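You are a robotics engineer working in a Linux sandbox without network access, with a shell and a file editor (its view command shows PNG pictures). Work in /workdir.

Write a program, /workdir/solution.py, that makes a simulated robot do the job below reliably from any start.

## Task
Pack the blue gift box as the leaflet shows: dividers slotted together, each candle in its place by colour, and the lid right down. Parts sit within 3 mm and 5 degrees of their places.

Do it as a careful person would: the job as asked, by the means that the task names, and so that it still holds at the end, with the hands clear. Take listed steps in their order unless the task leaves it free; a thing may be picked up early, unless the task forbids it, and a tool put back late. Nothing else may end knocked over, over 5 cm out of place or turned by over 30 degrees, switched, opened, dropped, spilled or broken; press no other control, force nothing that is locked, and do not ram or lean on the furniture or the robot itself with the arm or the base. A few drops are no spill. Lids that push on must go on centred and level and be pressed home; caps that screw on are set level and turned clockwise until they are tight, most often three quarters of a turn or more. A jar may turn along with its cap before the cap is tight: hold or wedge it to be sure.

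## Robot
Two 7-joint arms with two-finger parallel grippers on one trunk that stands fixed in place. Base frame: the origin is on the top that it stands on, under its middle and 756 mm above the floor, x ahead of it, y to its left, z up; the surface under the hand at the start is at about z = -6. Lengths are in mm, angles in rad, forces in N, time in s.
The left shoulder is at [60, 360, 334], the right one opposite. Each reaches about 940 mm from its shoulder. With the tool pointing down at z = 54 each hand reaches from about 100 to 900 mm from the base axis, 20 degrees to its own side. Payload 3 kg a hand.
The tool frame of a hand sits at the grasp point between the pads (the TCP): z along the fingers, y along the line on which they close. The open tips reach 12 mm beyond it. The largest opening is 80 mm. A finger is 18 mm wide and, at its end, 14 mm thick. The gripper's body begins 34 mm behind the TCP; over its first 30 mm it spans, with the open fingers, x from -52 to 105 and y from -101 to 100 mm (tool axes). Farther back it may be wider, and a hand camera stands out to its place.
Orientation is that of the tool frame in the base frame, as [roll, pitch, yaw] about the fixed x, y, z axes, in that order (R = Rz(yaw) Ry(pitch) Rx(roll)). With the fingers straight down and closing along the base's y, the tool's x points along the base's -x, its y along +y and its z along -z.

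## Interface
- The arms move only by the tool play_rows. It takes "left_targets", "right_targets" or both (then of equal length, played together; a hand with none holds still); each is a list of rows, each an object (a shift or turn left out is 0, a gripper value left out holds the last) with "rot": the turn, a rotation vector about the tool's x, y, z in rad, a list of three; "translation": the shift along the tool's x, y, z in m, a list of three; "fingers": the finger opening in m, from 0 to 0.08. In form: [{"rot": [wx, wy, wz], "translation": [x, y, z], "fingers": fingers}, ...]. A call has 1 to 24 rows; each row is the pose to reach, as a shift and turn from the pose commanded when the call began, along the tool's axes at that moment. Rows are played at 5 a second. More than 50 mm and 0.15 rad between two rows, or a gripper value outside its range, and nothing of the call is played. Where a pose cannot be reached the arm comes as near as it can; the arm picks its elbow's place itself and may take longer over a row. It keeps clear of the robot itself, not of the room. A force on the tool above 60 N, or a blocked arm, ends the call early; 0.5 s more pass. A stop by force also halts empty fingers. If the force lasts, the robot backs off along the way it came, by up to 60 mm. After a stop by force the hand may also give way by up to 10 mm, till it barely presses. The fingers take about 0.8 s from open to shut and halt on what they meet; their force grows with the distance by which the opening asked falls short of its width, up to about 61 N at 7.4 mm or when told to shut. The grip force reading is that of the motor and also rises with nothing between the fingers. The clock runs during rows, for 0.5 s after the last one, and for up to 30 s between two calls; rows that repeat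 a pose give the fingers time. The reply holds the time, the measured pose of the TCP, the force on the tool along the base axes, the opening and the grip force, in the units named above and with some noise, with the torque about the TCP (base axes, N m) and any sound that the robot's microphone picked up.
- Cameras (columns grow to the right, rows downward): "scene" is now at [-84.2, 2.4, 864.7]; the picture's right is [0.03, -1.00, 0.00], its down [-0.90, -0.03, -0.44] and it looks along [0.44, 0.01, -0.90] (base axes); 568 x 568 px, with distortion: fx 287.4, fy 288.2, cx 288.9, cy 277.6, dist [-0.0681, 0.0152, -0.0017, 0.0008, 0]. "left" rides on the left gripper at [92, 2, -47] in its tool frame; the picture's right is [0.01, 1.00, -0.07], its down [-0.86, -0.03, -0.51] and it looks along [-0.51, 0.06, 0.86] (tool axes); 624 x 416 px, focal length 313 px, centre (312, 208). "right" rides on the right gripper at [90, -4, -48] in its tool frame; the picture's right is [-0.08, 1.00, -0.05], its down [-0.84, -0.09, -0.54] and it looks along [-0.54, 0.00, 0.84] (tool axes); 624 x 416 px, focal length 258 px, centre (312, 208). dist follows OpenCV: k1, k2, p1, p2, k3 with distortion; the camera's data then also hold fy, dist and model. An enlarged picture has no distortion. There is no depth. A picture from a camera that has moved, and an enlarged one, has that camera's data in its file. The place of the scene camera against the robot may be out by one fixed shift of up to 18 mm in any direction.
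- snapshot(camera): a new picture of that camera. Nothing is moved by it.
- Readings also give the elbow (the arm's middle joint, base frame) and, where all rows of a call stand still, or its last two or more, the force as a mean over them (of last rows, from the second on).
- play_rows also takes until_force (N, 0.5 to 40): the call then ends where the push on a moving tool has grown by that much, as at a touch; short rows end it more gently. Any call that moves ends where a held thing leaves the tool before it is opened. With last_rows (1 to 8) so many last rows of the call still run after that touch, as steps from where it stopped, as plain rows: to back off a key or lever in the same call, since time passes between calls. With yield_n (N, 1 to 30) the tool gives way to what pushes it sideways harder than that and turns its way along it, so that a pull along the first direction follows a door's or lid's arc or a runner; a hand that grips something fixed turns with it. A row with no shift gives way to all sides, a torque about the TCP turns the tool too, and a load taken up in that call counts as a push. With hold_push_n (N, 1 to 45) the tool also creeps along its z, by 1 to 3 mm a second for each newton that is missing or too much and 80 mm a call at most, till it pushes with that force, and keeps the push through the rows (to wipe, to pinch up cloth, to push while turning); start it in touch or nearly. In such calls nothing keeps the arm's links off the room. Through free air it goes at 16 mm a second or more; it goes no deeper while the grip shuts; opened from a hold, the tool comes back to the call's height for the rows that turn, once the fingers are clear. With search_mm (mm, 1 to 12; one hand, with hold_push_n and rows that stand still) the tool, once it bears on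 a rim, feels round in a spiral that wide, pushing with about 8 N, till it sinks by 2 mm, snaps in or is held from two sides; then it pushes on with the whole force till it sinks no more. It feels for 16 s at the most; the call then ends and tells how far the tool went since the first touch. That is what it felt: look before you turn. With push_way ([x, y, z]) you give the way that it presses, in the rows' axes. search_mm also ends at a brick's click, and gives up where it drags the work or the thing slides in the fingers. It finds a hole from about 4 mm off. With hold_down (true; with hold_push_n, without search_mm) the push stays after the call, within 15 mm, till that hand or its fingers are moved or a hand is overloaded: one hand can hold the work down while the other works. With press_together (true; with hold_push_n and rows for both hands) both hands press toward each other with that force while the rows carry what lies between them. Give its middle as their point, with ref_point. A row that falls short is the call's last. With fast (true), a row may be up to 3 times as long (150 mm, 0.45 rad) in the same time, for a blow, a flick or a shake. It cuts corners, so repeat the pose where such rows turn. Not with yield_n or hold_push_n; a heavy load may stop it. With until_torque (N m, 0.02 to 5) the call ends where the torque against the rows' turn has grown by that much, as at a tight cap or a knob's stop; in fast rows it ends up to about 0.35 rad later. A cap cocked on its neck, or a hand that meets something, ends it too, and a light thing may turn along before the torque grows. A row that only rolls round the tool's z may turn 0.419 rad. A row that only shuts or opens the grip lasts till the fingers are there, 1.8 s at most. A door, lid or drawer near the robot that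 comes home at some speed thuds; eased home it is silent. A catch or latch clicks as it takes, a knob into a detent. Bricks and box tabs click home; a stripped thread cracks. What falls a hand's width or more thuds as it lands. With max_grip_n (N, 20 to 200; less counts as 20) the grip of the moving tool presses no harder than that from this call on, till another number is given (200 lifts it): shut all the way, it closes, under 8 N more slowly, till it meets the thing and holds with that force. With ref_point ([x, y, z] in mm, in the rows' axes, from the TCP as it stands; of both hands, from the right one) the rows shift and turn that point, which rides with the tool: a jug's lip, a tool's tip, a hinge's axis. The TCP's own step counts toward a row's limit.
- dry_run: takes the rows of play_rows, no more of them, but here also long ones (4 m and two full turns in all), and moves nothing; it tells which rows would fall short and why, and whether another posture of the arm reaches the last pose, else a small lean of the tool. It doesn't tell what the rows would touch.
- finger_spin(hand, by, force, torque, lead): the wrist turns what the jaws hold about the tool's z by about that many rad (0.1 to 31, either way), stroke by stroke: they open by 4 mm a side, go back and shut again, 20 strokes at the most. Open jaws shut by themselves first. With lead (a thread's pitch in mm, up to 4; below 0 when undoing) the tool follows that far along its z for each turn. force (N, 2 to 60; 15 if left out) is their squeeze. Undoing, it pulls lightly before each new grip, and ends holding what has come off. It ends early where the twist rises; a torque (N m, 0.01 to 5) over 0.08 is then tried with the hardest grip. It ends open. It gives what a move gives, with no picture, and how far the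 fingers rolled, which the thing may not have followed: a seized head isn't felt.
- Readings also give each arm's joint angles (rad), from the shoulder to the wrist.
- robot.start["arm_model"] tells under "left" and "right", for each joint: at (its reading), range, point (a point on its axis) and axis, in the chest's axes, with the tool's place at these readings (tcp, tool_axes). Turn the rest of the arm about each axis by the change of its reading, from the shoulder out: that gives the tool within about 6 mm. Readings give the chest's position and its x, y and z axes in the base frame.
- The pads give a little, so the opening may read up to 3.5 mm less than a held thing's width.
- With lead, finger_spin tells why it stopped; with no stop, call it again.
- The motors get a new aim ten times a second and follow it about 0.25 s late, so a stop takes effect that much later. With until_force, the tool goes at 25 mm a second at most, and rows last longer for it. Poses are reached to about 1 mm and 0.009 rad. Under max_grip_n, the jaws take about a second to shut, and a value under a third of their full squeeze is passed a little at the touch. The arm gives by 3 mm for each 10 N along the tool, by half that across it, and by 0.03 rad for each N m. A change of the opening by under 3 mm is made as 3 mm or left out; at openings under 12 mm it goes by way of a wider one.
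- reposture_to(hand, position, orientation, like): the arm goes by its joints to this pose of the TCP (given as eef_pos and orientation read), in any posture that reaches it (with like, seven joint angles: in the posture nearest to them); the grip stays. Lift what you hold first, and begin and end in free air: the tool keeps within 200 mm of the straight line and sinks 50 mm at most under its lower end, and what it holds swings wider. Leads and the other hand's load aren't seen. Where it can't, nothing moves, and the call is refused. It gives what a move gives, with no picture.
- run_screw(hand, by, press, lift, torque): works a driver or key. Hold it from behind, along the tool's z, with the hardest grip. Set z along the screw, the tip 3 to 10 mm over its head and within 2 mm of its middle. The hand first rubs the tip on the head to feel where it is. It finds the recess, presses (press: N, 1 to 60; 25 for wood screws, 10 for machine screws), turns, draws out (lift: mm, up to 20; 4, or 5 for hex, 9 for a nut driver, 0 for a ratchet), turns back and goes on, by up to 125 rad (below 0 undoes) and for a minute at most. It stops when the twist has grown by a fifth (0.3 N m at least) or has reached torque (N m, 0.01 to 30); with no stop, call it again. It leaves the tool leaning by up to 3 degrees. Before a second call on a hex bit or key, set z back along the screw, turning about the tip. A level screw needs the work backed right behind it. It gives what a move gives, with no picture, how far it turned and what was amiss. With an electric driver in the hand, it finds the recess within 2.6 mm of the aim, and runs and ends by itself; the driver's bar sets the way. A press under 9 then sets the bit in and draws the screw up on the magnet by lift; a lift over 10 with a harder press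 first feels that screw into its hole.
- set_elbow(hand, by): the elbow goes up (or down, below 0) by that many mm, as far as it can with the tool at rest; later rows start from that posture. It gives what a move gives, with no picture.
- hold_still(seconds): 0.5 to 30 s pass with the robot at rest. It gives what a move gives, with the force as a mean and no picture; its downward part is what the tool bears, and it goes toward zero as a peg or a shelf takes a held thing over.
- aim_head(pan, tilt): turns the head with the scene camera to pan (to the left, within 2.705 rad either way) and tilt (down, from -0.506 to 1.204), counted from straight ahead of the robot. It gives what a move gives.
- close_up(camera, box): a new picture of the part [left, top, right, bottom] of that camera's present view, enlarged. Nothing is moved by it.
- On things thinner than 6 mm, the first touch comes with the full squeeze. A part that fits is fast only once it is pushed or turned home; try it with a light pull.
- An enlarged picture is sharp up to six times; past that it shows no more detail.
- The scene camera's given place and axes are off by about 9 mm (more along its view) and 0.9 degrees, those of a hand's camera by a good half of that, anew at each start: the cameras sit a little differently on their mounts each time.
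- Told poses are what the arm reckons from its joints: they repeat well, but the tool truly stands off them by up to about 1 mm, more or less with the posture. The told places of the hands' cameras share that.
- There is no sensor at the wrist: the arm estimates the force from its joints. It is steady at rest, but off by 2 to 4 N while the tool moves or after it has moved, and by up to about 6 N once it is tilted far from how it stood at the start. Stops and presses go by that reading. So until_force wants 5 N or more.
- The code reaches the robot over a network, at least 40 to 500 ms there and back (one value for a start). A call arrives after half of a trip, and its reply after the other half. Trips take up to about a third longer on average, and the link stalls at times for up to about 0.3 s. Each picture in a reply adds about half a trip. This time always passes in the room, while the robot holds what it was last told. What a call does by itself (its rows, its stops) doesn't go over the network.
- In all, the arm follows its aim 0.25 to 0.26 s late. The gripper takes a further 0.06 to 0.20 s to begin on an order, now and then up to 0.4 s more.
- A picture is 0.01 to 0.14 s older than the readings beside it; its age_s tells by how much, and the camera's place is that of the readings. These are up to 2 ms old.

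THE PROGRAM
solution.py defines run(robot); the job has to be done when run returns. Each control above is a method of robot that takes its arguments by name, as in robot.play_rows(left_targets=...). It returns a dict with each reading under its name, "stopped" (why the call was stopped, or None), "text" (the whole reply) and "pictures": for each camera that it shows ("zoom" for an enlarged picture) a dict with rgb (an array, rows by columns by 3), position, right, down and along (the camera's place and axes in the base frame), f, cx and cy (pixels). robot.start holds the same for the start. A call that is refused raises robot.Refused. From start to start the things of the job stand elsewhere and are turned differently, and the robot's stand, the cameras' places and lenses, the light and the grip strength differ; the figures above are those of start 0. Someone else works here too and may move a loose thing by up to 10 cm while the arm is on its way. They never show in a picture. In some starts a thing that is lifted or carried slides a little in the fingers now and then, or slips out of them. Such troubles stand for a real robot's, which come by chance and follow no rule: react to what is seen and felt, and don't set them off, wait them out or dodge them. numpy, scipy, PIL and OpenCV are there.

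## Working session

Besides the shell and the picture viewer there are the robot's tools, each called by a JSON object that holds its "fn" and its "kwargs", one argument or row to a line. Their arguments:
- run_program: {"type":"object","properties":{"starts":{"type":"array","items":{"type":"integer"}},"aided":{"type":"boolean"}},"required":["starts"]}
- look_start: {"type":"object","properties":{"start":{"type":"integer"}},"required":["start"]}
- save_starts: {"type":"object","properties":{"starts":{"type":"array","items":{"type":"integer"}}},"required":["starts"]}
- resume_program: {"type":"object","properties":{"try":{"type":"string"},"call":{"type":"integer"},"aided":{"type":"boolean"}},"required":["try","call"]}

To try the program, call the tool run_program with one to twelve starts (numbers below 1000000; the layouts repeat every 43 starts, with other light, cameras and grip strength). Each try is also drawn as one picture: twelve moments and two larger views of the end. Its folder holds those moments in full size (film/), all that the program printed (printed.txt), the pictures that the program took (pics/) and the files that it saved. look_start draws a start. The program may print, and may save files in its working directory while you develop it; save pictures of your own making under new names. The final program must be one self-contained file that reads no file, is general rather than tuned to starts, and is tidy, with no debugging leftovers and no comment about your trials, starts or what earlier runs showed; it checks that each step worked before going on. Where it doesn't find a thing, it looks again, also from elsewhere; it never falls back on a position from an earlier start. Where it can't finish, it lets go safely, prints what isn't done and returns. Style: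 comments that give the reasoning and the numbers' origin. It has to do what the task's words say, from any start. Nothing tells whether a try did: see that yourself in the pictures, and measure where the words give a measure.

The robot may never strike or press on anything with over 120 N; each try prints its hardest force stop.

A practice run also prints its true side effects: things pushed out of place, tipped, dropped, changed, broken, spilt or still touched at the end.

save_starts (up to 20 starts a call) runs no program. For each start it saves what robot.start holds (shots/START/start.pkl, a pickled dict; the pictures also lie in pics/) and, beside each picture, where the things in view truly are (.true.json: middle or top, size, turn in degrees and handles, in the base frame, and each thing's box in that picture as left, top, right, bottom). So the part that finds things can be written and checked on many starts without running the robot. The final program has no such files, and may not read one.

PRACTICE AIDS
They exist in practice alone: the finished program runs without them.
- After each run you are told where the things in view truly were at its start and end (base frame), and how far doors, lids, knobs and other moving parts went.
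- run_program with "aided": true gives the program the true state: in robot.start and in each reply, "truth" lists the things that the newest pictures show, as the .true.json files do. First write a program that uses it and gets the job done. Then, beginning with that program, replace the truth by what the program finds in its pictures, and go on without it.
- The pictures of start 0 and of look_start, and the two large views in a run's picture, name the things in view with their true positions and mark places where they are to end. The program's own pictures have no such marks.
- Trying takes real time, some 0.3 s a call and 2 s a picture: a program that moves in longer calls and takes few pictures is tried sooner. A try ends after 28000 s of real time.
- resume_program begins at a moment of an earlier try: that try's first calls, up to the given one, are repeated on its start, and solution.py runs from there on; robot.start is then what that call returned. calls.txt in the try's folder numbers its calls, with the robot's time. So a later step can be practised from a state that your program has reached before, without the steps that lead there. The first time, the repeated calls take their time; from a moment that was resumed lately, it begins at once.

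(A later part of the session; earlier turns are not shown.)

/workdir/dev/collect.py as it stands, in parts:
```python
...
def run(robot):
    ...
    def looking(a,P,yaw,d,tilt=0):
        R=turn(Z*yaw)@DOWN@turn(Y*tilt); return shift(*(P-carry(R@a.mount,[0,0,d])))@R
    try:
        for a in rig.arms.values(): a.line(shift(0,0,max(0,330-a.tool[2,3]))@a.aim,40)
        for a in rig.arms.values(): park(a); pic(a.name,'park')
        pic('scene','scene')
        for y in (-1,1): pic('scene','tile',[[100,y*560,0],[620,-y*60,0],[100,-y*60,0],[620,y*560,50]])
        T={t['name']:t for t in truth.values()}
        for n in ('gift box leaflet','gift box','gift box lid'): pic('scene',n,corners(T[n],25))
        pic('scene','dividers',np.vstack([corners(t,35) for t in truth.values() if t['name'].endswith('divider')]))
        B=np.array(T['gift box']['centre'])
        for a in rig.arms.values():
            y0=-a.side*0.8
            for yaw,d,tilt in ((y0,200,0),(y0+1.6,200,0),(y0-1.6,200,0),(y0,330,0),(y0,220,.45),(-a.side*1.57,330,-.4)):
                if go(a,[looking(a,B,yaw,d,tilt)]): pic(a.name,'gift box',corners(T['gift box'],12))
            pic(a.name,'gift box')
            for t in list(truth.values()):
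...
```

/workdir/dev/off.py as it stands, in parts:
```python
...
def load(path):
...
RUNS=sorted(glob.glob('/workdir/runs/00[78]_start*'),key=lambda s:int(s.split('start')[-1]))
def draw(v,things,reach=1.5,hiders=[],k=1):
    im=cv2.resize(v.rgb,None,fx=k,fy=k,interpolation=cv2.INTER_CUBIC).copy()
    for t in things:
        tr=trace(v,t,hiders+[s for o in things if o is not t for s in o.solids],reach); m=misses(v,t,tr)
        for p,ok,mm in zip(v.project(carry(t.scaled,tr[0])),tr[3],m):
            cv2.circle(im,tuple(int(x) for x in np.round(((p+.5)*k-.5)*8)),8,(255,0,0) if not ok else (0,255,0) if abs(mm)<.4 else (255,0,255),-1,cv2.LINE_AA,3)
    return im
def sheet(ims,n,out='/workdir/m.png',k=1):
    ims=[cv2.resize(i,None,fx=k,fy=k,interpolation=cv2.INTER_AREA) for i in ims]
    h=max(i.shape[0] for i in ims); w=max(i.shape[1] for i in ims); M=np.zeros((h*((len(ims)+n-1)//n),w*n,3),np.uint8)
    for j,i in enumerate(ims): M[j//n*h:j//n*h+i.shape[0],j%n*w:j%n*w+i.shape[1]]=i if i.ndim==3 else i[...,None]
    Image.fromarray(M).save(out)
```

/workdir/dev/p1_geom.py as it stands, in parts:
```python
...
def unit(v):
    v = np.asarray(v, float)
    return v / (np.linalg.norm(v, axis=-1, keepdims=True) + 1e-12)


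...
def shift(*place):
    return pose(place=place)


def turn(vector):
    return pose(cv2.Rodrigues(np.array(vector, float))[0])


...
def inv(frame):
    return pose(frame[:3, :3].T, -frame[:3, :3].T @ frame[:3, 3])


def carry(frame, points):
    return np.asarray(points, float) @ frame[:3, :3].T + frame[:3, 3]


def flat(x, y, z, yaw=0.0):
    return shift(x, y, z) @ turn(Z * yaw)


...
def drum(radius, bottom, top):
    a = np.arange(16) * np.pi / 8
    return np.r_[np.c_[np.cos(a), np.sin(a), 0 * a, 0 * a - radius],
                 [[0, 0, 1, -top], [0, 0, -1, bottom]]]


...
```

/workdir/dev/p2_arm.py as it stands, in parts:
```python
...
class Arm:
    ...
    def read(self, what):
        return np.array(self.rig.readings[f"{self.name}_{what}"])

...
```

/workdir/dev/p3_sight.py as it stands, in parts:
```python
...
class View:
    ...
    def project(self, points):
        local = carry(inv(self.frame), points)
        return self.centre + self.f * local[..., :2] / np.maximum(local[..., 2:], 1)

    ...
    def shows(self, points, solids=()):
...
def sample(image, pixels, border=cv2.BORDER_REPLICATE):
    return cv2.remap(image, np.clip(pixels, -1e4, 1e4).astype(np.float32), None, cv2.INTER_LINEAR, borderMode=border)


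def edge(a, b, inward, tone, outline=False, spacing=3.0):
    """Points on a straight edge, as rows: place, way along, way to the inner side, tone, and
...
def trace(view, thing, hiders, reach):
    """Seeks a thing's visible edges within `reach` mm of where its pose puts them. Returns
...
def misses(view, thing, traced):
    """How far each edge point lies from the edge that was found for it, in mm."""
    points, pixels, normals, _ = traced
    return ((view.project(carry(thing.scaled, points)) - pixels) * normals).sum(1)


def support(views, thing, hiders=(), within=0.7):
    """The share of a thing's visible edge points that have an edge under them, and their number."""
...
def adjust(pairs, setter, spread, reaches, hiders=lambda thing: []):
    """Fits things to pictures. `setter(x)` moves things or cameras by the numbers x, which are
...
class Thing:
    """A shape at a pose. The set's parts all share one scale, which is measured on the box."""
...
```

View /workdir/m.png

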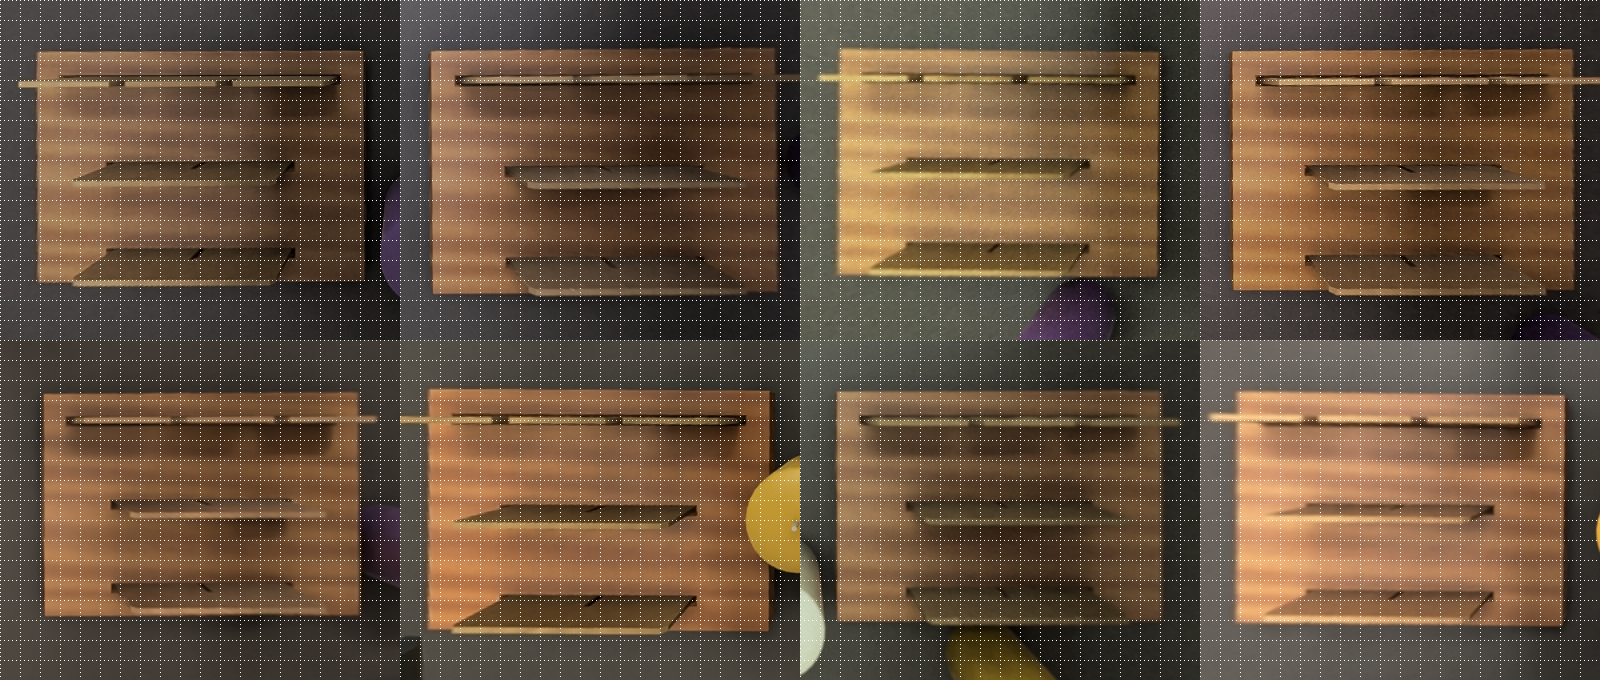

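```bash
cd /workdir && cat > /tmp/a.py <<'E'
exec(open('/workdir/dev/off.py').read())
import collections
cal=pickle.load(open('/workdir/dev/cal.pkl','rb'))
S=collections.defaultdict(list)
for r in RUNS:
    V,truth,rig=load(r); fix,F,s=cal[r]
    for v in V:
        v.frame=v.told@fix[v.camera]
        if not v.zoom and v.tag!='park': continue
        for t in truth:
            if 'size' not in t:
                P={'shirt':[np.array(t['centre'])+[0,0,40]]}; T=np.eye(4)
            else:
                T=flat(*t['centre'][:2],t['foot_top_z'][0],np.radians(t['yaw'])); n=t['name']; P={}
                if 'votive' in n:
                    if t['tilt']<10:
                        d=carry(inv(T),v.eye); d[2]=0
                        P={n+' top':[[8,8,50*s]]}
                        if np.linalg.norm(d)>.3*v.eye[2]: P[n+' side']=[unit(d)*19.6+[0,0,25]]
                    else: T=flat(*t['centre']); P={n+' lying':[[0,0,10]]}
                if n=='gift box lid': P={'lid':[[45,30,43]],'ribbon':[[0,30,43]]}
                if n=='gift box': P={'boxin':[[0,0,2]],'table':[[0,90,0],[0,-90,0]]}
                if n=='long divider': P={'rack':[[65,-30,9],[-65,-30,9]],'dark':[[100,-30,-2]]}
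                if n=='lid board': P={'light':[[120,120,11],[-120,-120,11],[120,-120,11],[-120,120,11]]}
            for k,p in P.items():
                p=carry(T,p); ok=v.shows(p)
                for L in sample(v.log,v.project(p)[None])[0][ok]: S[k+(' z' if v.zoom else ' s')].append([L@LIGHT,L@RED,L@BLUE,L@PURPLE])
for k in sorted(S):
    a=np.array(S[k]); print('%-24s'%k,len(a),*[np.percentile(a[:,i],[3,50,97]) for i in range(4)])
E
python3 /tmp/a.py
```

```text
boxin s                  13 [5.   5.51 5.61] [-0.04  0.01  0.13] [-0.17 -0.07  0.  ] [-0.09 -0.03  0.04]
boxin z                  143 [5.1  5.31 5.56] [-0.04  0.04  0.1 ] [-0.23 -0.11 -0.03] [-0.09 -0.02  0.02]
cream votive lying s     8 [5.51 5.58 5.63] [-0.01 -0.    0.  ] [-0.11 -0.07  0.03] [-0.06 -0.04  0.02]
cream votive lying z     11 [5.07 5.4  5.52] [-0.01  0.01  0.09] [-0.2  -0.15 -0.06] [-0.1  -0.06  0.03]
cream votive side s      21 [4.45 4.76 4.97] [-0.02  0.06  0.23] [-0.41 -0.21 -0.13] [-0.12 -0.06 -0.01]
cream votive side z      47 [4.54 4.84 5.35] [-0.03  0.06  0.18] [-0.44 -0.23 -0.11] [-0.13 -0.06 -0.01]
cream votive top s       21 [5.06 5.51 5.58] [-0.03  0.02  0.18] [-0.17 -0.09 -0.02] [-0.07 -0.03  0.04]
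cream votive top z       40 [4.96 5.4  5.61] [-0.04  0.03  0.09] [-0.22 -0.12 -0.01] [-0.09 -0.02  0.  ]
dark s                   13 [4.55 4.73 5.32] [-0.02  0.04  0.34] [-0.68 -0.07  0.17] [-0.24 -0.01  0.19]
dark z                   28 [4.05 4.37 4.73] [0.01 0.06 0.22] [-0.49 -0.07  0.15] [-0.11  0.01  0.17]
lid s                    14 [4.64 4.84 5.13] [-0.16 -0.11  0.11] [-0.3   0.22  0.31] [-0.07  0.03  0.1 ]
lid z                    41 [4.33 4.68 5.  ] [-0.17 -0.11 -0.03] [0.16 0.26 0.32] [0.   0.04 0.11]
light s                  60 [4.47 5.21 5.43] [-0.07  0.11  0.22] [-0.68 -0.31  0.22] [-0.24 -0.07  0.06]
light z                  138 [4.47 5.15 5.47] [-0.05  0.14  0.23] [-0.75 -0.37  0.2 ] [-0.27 -0.09  0.06]
purple votive lying s    6 [4.89 5.13 5.35] [0.13 0.2  0.25] [0.18 0.2  0.22] [0.19 0.25 0.3 ]
purple votive lying z    11 [4.59 5.02 5.38] [0.2  0.26 0.3 ] [0.21 0.26 0.33] [0.27 0.32 0.37]
purple votive side s     22 [4.02 4.35 5.07] [0.01 0.18 0.26] [-0.24  0.14  0.23] [-0.09  0.2   0.28]
purple votive side z     57 [4.1  4.35 4.63] [0.1  0.24 0.33] [-0.05  0.17  0.26] [0.14 0.24 0.34]
purple votive top s      20 [4.96 5.15 5.36] [0.13 0.21 0.3 ] [0.14 0.2  0.28] [0.18 0.26 0.34]
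purple votive top z      40 [4.58 4.95 5.3 ] [0.12 0.23 0.32] [0.12 0.22 0.3 ] [0.19 0.27 0.38]
rack s                   23 [4.78 5.05 5.27] [0.13 0.24 0.46] [-0.54 -0.4  -0.24] [-0.07 -0.    0.07]
rack z                   80 [4.4  4.88 5.28] [0.19 0.3  0.36] [-0.62 -0.48 -0.35] [-0.1  -0.01  0.04]
ribbon s                 16 [4.97 5.18 5.28] [-0.04  0.13  0.27] [-0.74 -0.56 -0.08] [-0.22 -0.17 -0.07]
ribbon z                 40 [4.77 5.04 5.35] [0.09 0.18 0.26] [-0.86 -0.74 -0.49] [-0.33 -0.24 -0.1 ]
shirt s                  4 [4.51 4.99 5.2 ] [0.14 0.2  0.25] [-0.73 -0.7  -0.43] [-0.24 -0.17 -0.11]
shirt z                  14 [5.   5.08 5.28] [0.12 0.17 0.26] [-0.98 -0.76 -0.6 ] [-0.38 -0.27 -0.11]
table s                  28 [4.8  5.1  5.38] [-0.16 -0.08  0.11] [-0.25 -0.08  0.03] [-0.15 -0.09  0.01]
table z                  278 [4.35 4.86 5.23] [-0.19 -0.09  0.09] [-0.22 -0.06  0.03] [-0.17 -0.09 -0.  ]
yellow votive lying s    8 [5.05 5.17 5.42] [0.01 0.12 0.31] [-0.85 -0.69 -0.12] [-0.29 -0.23 -0.02]
yellow votive lying z    9 [4.79 5.15 5.39] [0.03 0.14 0.19] [-0.98 -0.91 -0.64] [-0.36 -0.34 -0.27]
yellow votive side s     23 [4.17 4.41 4.99] [0.08 0.2  0.32] [-1.09 -0.83 -0.54] [-0.4  -0.24 -0.2 ]
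yellow votive side z     57 [4.19 4.51 4.88] [0.11 0.2  0.34] [-1.21 -0.93 -0.66] [-0.47 -0.31 -0.13]
yellow votive top s      22 [4.76 5.23 5.4 ] [-0.    0.11  0.21] [-0.78 -0.63 -0.23] [-0.32 -0.23 -0.07]
yellow votive top z      49 [4.72 5.06 5.22] [0.06 0.16 0.25] [-1.29 -0.88 -0.68] [-0.54 -0.36 -0.18]
```

```bash
cd /workdir && cat > /tmp/a.py <<'E'
exec(open('/workdir/dev/off.py').read())
cal=pickle.load(open('/workdir/dev/cal.pkl','rb'))
class Candle(Shape):
    def __init__(self,tone,r,h):
        self.r,self.h,self.tone=r,h,tone
        a=np.arange(36)*np.pi/18; out=np.c_[np.cos(a),np.sin(a),0*a]
        ring=lambda z,up,tone,o: np.c_[out*r+Z*z,np.cross(Z,out),unit(Z*up-out),np.tile([*tone,o],(36,1))]
        super().__init__([drum(r-.35,0,h)],ring(h,0,ANY,0),ring(0,0,ANY,0))
    def edges(self,eye):
        b=np.arctan2(eye[1],eye[0]); w=np.arccos(min(1,self.r/np.hypot(*eye[:2])))
        return np.vstack([self.rows]+[edge(o*self.r+Z*2,o*self.r+Z*(self.h-2),-o,self.tone,spacing=(self.h-4)/15.5) for o in (np.array([np.cos(t),np.sin(t),0]) for t in (b-w,b+w))])
res=[];ims=[];lf=[]
for r in RUNS:
    V,truth,rig=load(r); fix,F,s=cal[r]; Thing.scale=s
    for v in V:
        v.frame=v.told@fix[v.camera]
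        if v.tag=='gift box leaflet':
            t=[t for t in truth if t['name']==v.tag][0]; T=flat(*t['centre'][:2],F[2,3],np.radians(t['yaw']))@shift(0,-96,0)@turn(X*np.arctan2(265,134))
            g=np.stack(np.meshgrid(np.arange(-230,230,1.),np.arange(320,-20,-1.),[0]),-1)[:,:,0]
            lf.append(sample(v.rgb,v.project(carry(T,g)))); print(t['size'],s)
        if v.zoom and 'votive' in v.tag:
            t=min([t for t in truth if t['name']==v.tag],key=lambda t:np.linalg.norm(v.project(t['centre'])-v.size/2))
            if t['tilt']>10: continue
            tone={'p':PURPLE,'y':YELLOW,'c':ANY}[v.tag[0]]; z=F[2,3]+(0 if t['foot_top_z'][0]<F[2,3]+5 else 10.5*s)
            c=Thing('c',None,None)
            def st(x): c.frame=flat(t['centre'][0]+x[0],t['centre'][1]+x[1],z+x[2]); c.shape=Candle(tone,19.65,50.5)
            x=adjust([(v,c)],st,[5,5,8],[6,4,2,1.5,1,1]); tr=trace(v,c,[],1.5); m=misses(v,c,tr); ok=tr[3]
            res.append([*x,t['foot_top_z'][0]-z,*[np.median(m[ok&k]) for k in (tr[0][:,2]>50,tr[0][:,2]<1,(tr[0][:,2]>1)&(tr[0][:,2]<50))],support([v],c)[0]]); ims.append(draw(v,[c]))
res=np.array(res); print(np.nanmedian(res,0),np.nanstd(res,0),np.sort(res[:,-1]))
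sheet(lf[:8],4)
E
python3 /tmp/a.py
```

```text
[420.0, 193.0, 265.0] 0.9925862111709022
[420.0, 193.0, 265.0] 1.0380824627049792
[420.0, 193.0, 265.0] 0.9717349018153343
[420.0, 193.0, 265.0] 1.0278287632661496
[420.0, 193.0, 265.0] 0.9596006707146965
[420.0, 193.0, 265.0] 1.032248260562177
[420.0, 193.0, 265.0] 0.9877227536763457
[420.0, 193.0, 265.0] 0.9974974475993891
[420.0, 193.0, 265.0] 1.0148364518837685
[420.0, 193.0, 265.0] 1.0334518311968566
[ 0.21 -0.17 -3.23 -0.24 -0.04 -0.55  0.04  0.83] [0.68 0.67 0.82 0.53 0.05 0.25 0.06 0.05] [0.71 0.73 0.76 0.77 0.77 0.79 0.8  0.8  0.8  0.81 0.81 0.81 0.81 0.81 0.82 0.82 0.82 0.82 0.82 0.82 0.82 0.82 0.82 0.83 0.83 0.83 0.84 0.84 0.84 0.84 0.86 0.86 0.87 0.87 0.87 0.87 0.87 0.88 0.89
 0.89 0.9  0.9  0.9  0.92 0.92 0.92 0.92]
```

View /workdir/m.png

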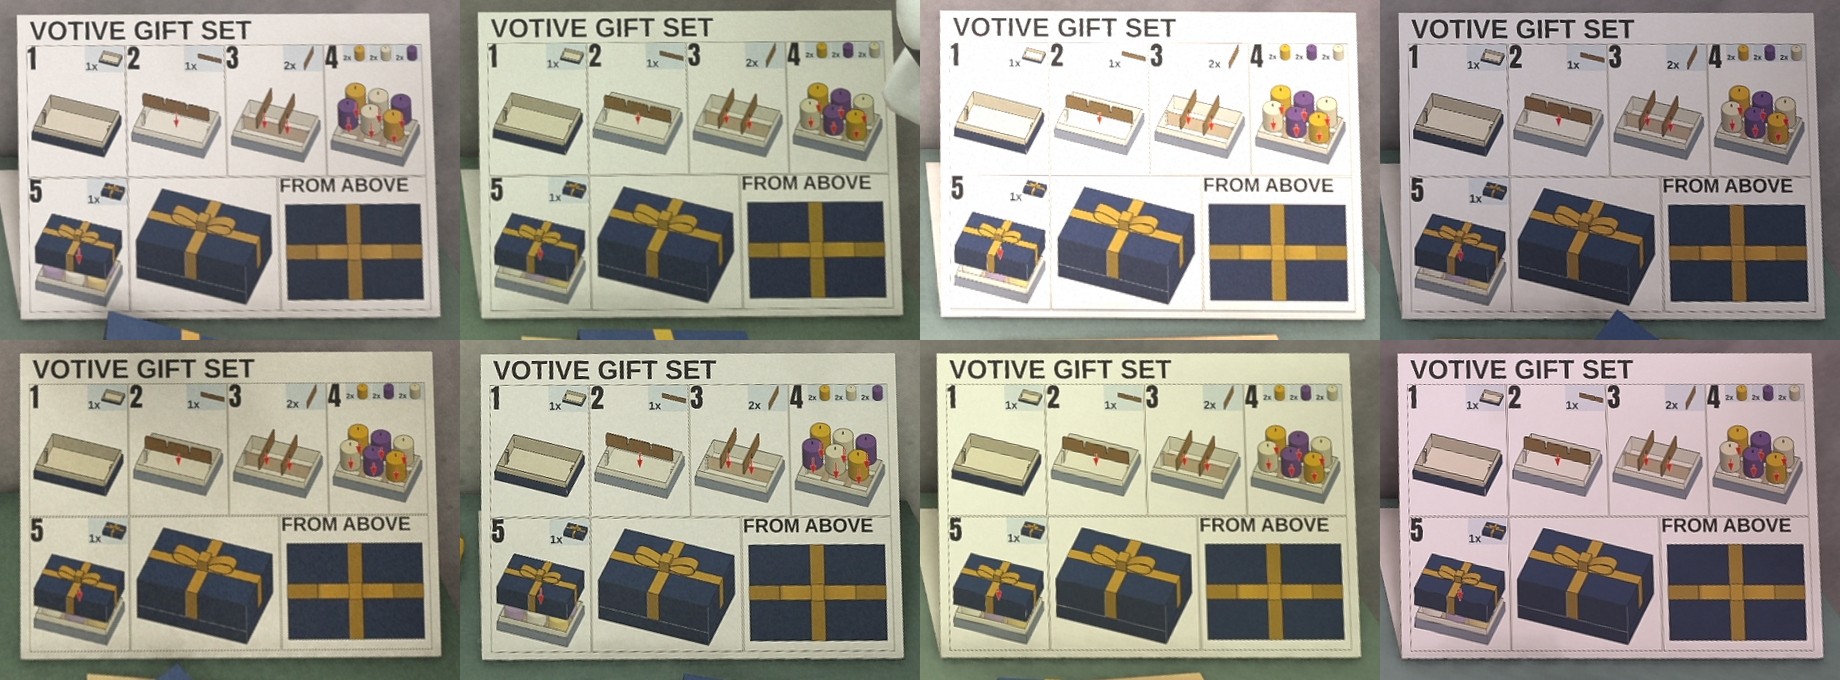

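```bash
cd /workdir && python3 - <<'E'
s=open('/tmp/a.py').read()
s=s.replace("def __init__(self,tone,r,h):","def __init__(self,tone,r,h,zb):").replace("ring(0,0,ANY,0)","ring(zb,0,ANY,0)")
s=s.replace("c.frame=flat(t['centre'][0]+x[0],t['centre'][1]+x[1],z+x[2]); c.shape=Candle(tone,19.65,50.5)","c.frame=flat(t['centre'][0]+x[0],t['centre'][1]+x[1],z+x[4])@np.diag([1+x[2]/19.65]*2+[1+(x[3]-x[4])/50.5,1]); c.shape=Candle(tone,19.65,50.5,0)")
s=s.replace("[5,5,8]","[5,5,1,2,2]").replace("c=Thing('c',None,None)","c=T2('c',None,None)").replace("res=[];","""class T2(Thing):
    @property
    def solids(self): return [p*[1,1,1,self.scale]@np.linalg.inv(self.frame) for p in self.shape.solids]
res=[];""").replace("; print(t['size'],s)","").replace("sheet(lf[:8],4)","sheet(ims[:12],4,k=.75)")
open('/tmp/b.py','w').write(s)
E
python3 /tmp/b.py; python3 - <<'E'
import json,glob,numpy as np,collections
D=collections.defaultdict(list)
for s in range(31):
    T=json.load(open(glob.glob(f'/workdir/shots/{s}/pics/*scene.true.json')[0]))
    T=T if isinstance(T,list) else T['things']
    b=[t for t in T if t['name']=='gift box'][0]; sc=(b['size'][0]+b['size'][1])/(148.5+101.74)
    for t in T:
        if 'size' in t: D[t['name'].split()[-1] if 'votive' in t['name'] else t['name']].append(np.r_[t['size'],np.array(t['foot_top_z'])-b['foot_top_z'][0]]/sc)
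for k,v in D.items(): print(k,np.mean(v,0).round(2),np.std(v,0).round(2))
E
```

```text
[ 0.62  0.4  -0.34 -0.94  0.38 -0.24 -0.04 -0.38  0.05  0.86] [1.48 1.43 0.12 0.64 0.51 0.53 0.1  0.26 0.06 0.06] [0.71 0.74 0.77 0.78 0.79 0.8  0.8  0.81 0.81 0.82 0.82 0.82 0.82 0.82 0.82 0.82 0.83 0.83 0.83 0.85 0.85 0.86 0.86 0.86 0.86 0.87 0.87 0.87 0.88 0.88 0.88 0.88 0.88 0.88 0.89 0.9  0.92 0.92 0.92
 0.92 0.93 0.95 0.95 0.98 0.99 1.   1.  ]
gift box [148.5  101.74  34.79   0.    34.52] [0.25 0.25 0.3  0.   0.42]
long divider [136.67   2.    30.84  13.43  44.37] [0.34 0.05 0.25 0.42 0.37]
short divider [89.95  2.   30.85 13.47 44.38] [0.28 0.05 0.26 0.38 0.37]
votive [39.43 39.43 55.97  7.83 63.18] [0.26 0.26 0.27 5.44 6.84]
gift box lid [148.5  101.74  63.17  10.86  74.06] [0.25 0.25 0.29 0.62 0.61]
gift box leaflet [420.76 193.35 265.48   0.   265.74] [10.22  4.7   6.45  0.    6.45]
lid board [259.12 275.2   10.83   0.    10.91] [11.4  12.57  0.5   0.    0.58]
divider board [250.56 269.96  22.15   0.    22.11] [0.47 0.44 0.31 0.   0.47]
```

```bash
cd /workdir && df -h . | tail -1; du -sh runs shots; ls runs/007_start6 runs/007_start6/pics | head -30; head -c 900 runs/007_start6/calls.txt; echo; cat runs/007_start6/pics/003*.json | head -c 700; python3 -c "
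import numpy,scipy,cv2,sys;print(numpy.__version__,scipy.__version__,cv2.__version__,sys.version)"; cat dev/t2.py
```

```text
/dev/vda        252G  2.1G   80G   3% /
560M	runs
110M	shots
runs/007_start6:
calls.txt
film
film.png
log.pkl
pics
printed.txt
solution.py

runs/007_start6/pics:
000_left.json
000_left.png
000_right.json
000_right.png
000_scene.json
000_scene.png
005_left.json
005_left.png
008_right.json
008_right.png
009_scene.json
009_scene.png
010_zoom.json
010_zoom.png
011_zoom.json
011_zoom.png
012_zoom.json
012_zoom.png
013_zoom.json
013_zoom.png
1 1.4 s play_rows
2 2.9 s play_rows
3 7.5 s reposture_to
4 7.9 s snapshot
5 13.8 s reposture_to
6 14.3 s snapshot
7 14.9 s snapshot
8 15.6 s close_up
9 16.2 s close_up
10 16.8 s close_up
11 17.5 s close_up
12 18.1 s close_up
13 18.9 s close_up
14 24.2 s reposture_to
15 24.7 s close_up
16 28.3 s reposture_to
17 28.8 s close_up
18 34.7 s reposture_to
19 35.2 s close_up
20 38.8 s reposture_to
21 39.3 s close_up
22 42.0 s reposture_to
23 42.5 s close_up
24 46.8 s reposture_to
25 48.5 s reposture_to
26 49.0 s close_up
27 49.6 s snapshot
28 55.2 s reposture_to
29 55.7 s snapshot
30 56.4 s close_up
31 62.8 s reposture_to
32 63.4 s snapshot
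33 68.6 s reposture_to
34 69.1 s snapshot
35 69.8 s close_up
36 71.7 s reposture_to
37 72.2 s snapshot
38 72.8 s close_up
39 75.8 s reposture_to
40 76.3 s snapshot
41 76.9 s close_up
42 80.2 s reposture_to
43 85.4 s reposture_to
44 85.8 s close_up
45 89.5 s r
2.3.5 1.16.1 4.12.0 3.13.15 (main, Aug  5 2026, 12:25:43) [GCC 15.3.0]

np.set_printoptions(precision=2,suppress=True,linewidth=200)
def run(robot):
    rig=Rig(robot)
    for a in rig.arms.values(): a.line(shift(0,0,max(0,330-a.tool[2,3]))@a.aim,40)
    def go(h,q,n=1):
        a=rig.arms[h]; q0=a.read('joint angles')
        for qq in np.linspace(q0,q,n+1)[1:]:
            T=a.chain.forward(qq)[0][0]; t=rig.readings['time']
            r=rig.call('reposture_to',hand=h,position=T[:3,3].tolist(),orientation=Rotation.from_matrix(T[:3,:3]).as_euler('xyz').tolist(),like=qq.tolist())
            if r['stopped']:
                print('STOP',q0,qq,a.read('joint angles'),r['stopped'],a.read('ft_force'),[l for l in r['text'].split('\n') if not l.startswith(('left_','right_','chest','head'))]); rig.call('snapshot',camera='scene'); rig.call('snapshot',camera=h)
            elif n==1: print(h,'ok %.1f s'%(r['time']-t),abs(qq-q0).max().round(2),abs(qq-a.read('joint angles')).max().round(2))
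    go('left',[-0.51,-0.76,-0.02,2.75,-0.01,1.15,-2.72])
    q0=rig.arms['right'].read('joint angles'); print(q0)
    P=[-0.47,-0.76,-0.06,2.76,-0.04,1.15,-2.7]
    go('right',P); go('right',P)
    go('right',q0,6); go('right',P,6)
    for i in range(3):
        go('left',[.99,.07,0,2.61,0,.46,-1.41]); go('left',[1.05,-0.54,0.06,2.88,0.04,0.8,0.27])cat: 'runs/007_start6/pics/003*.json': No such file or directory
```

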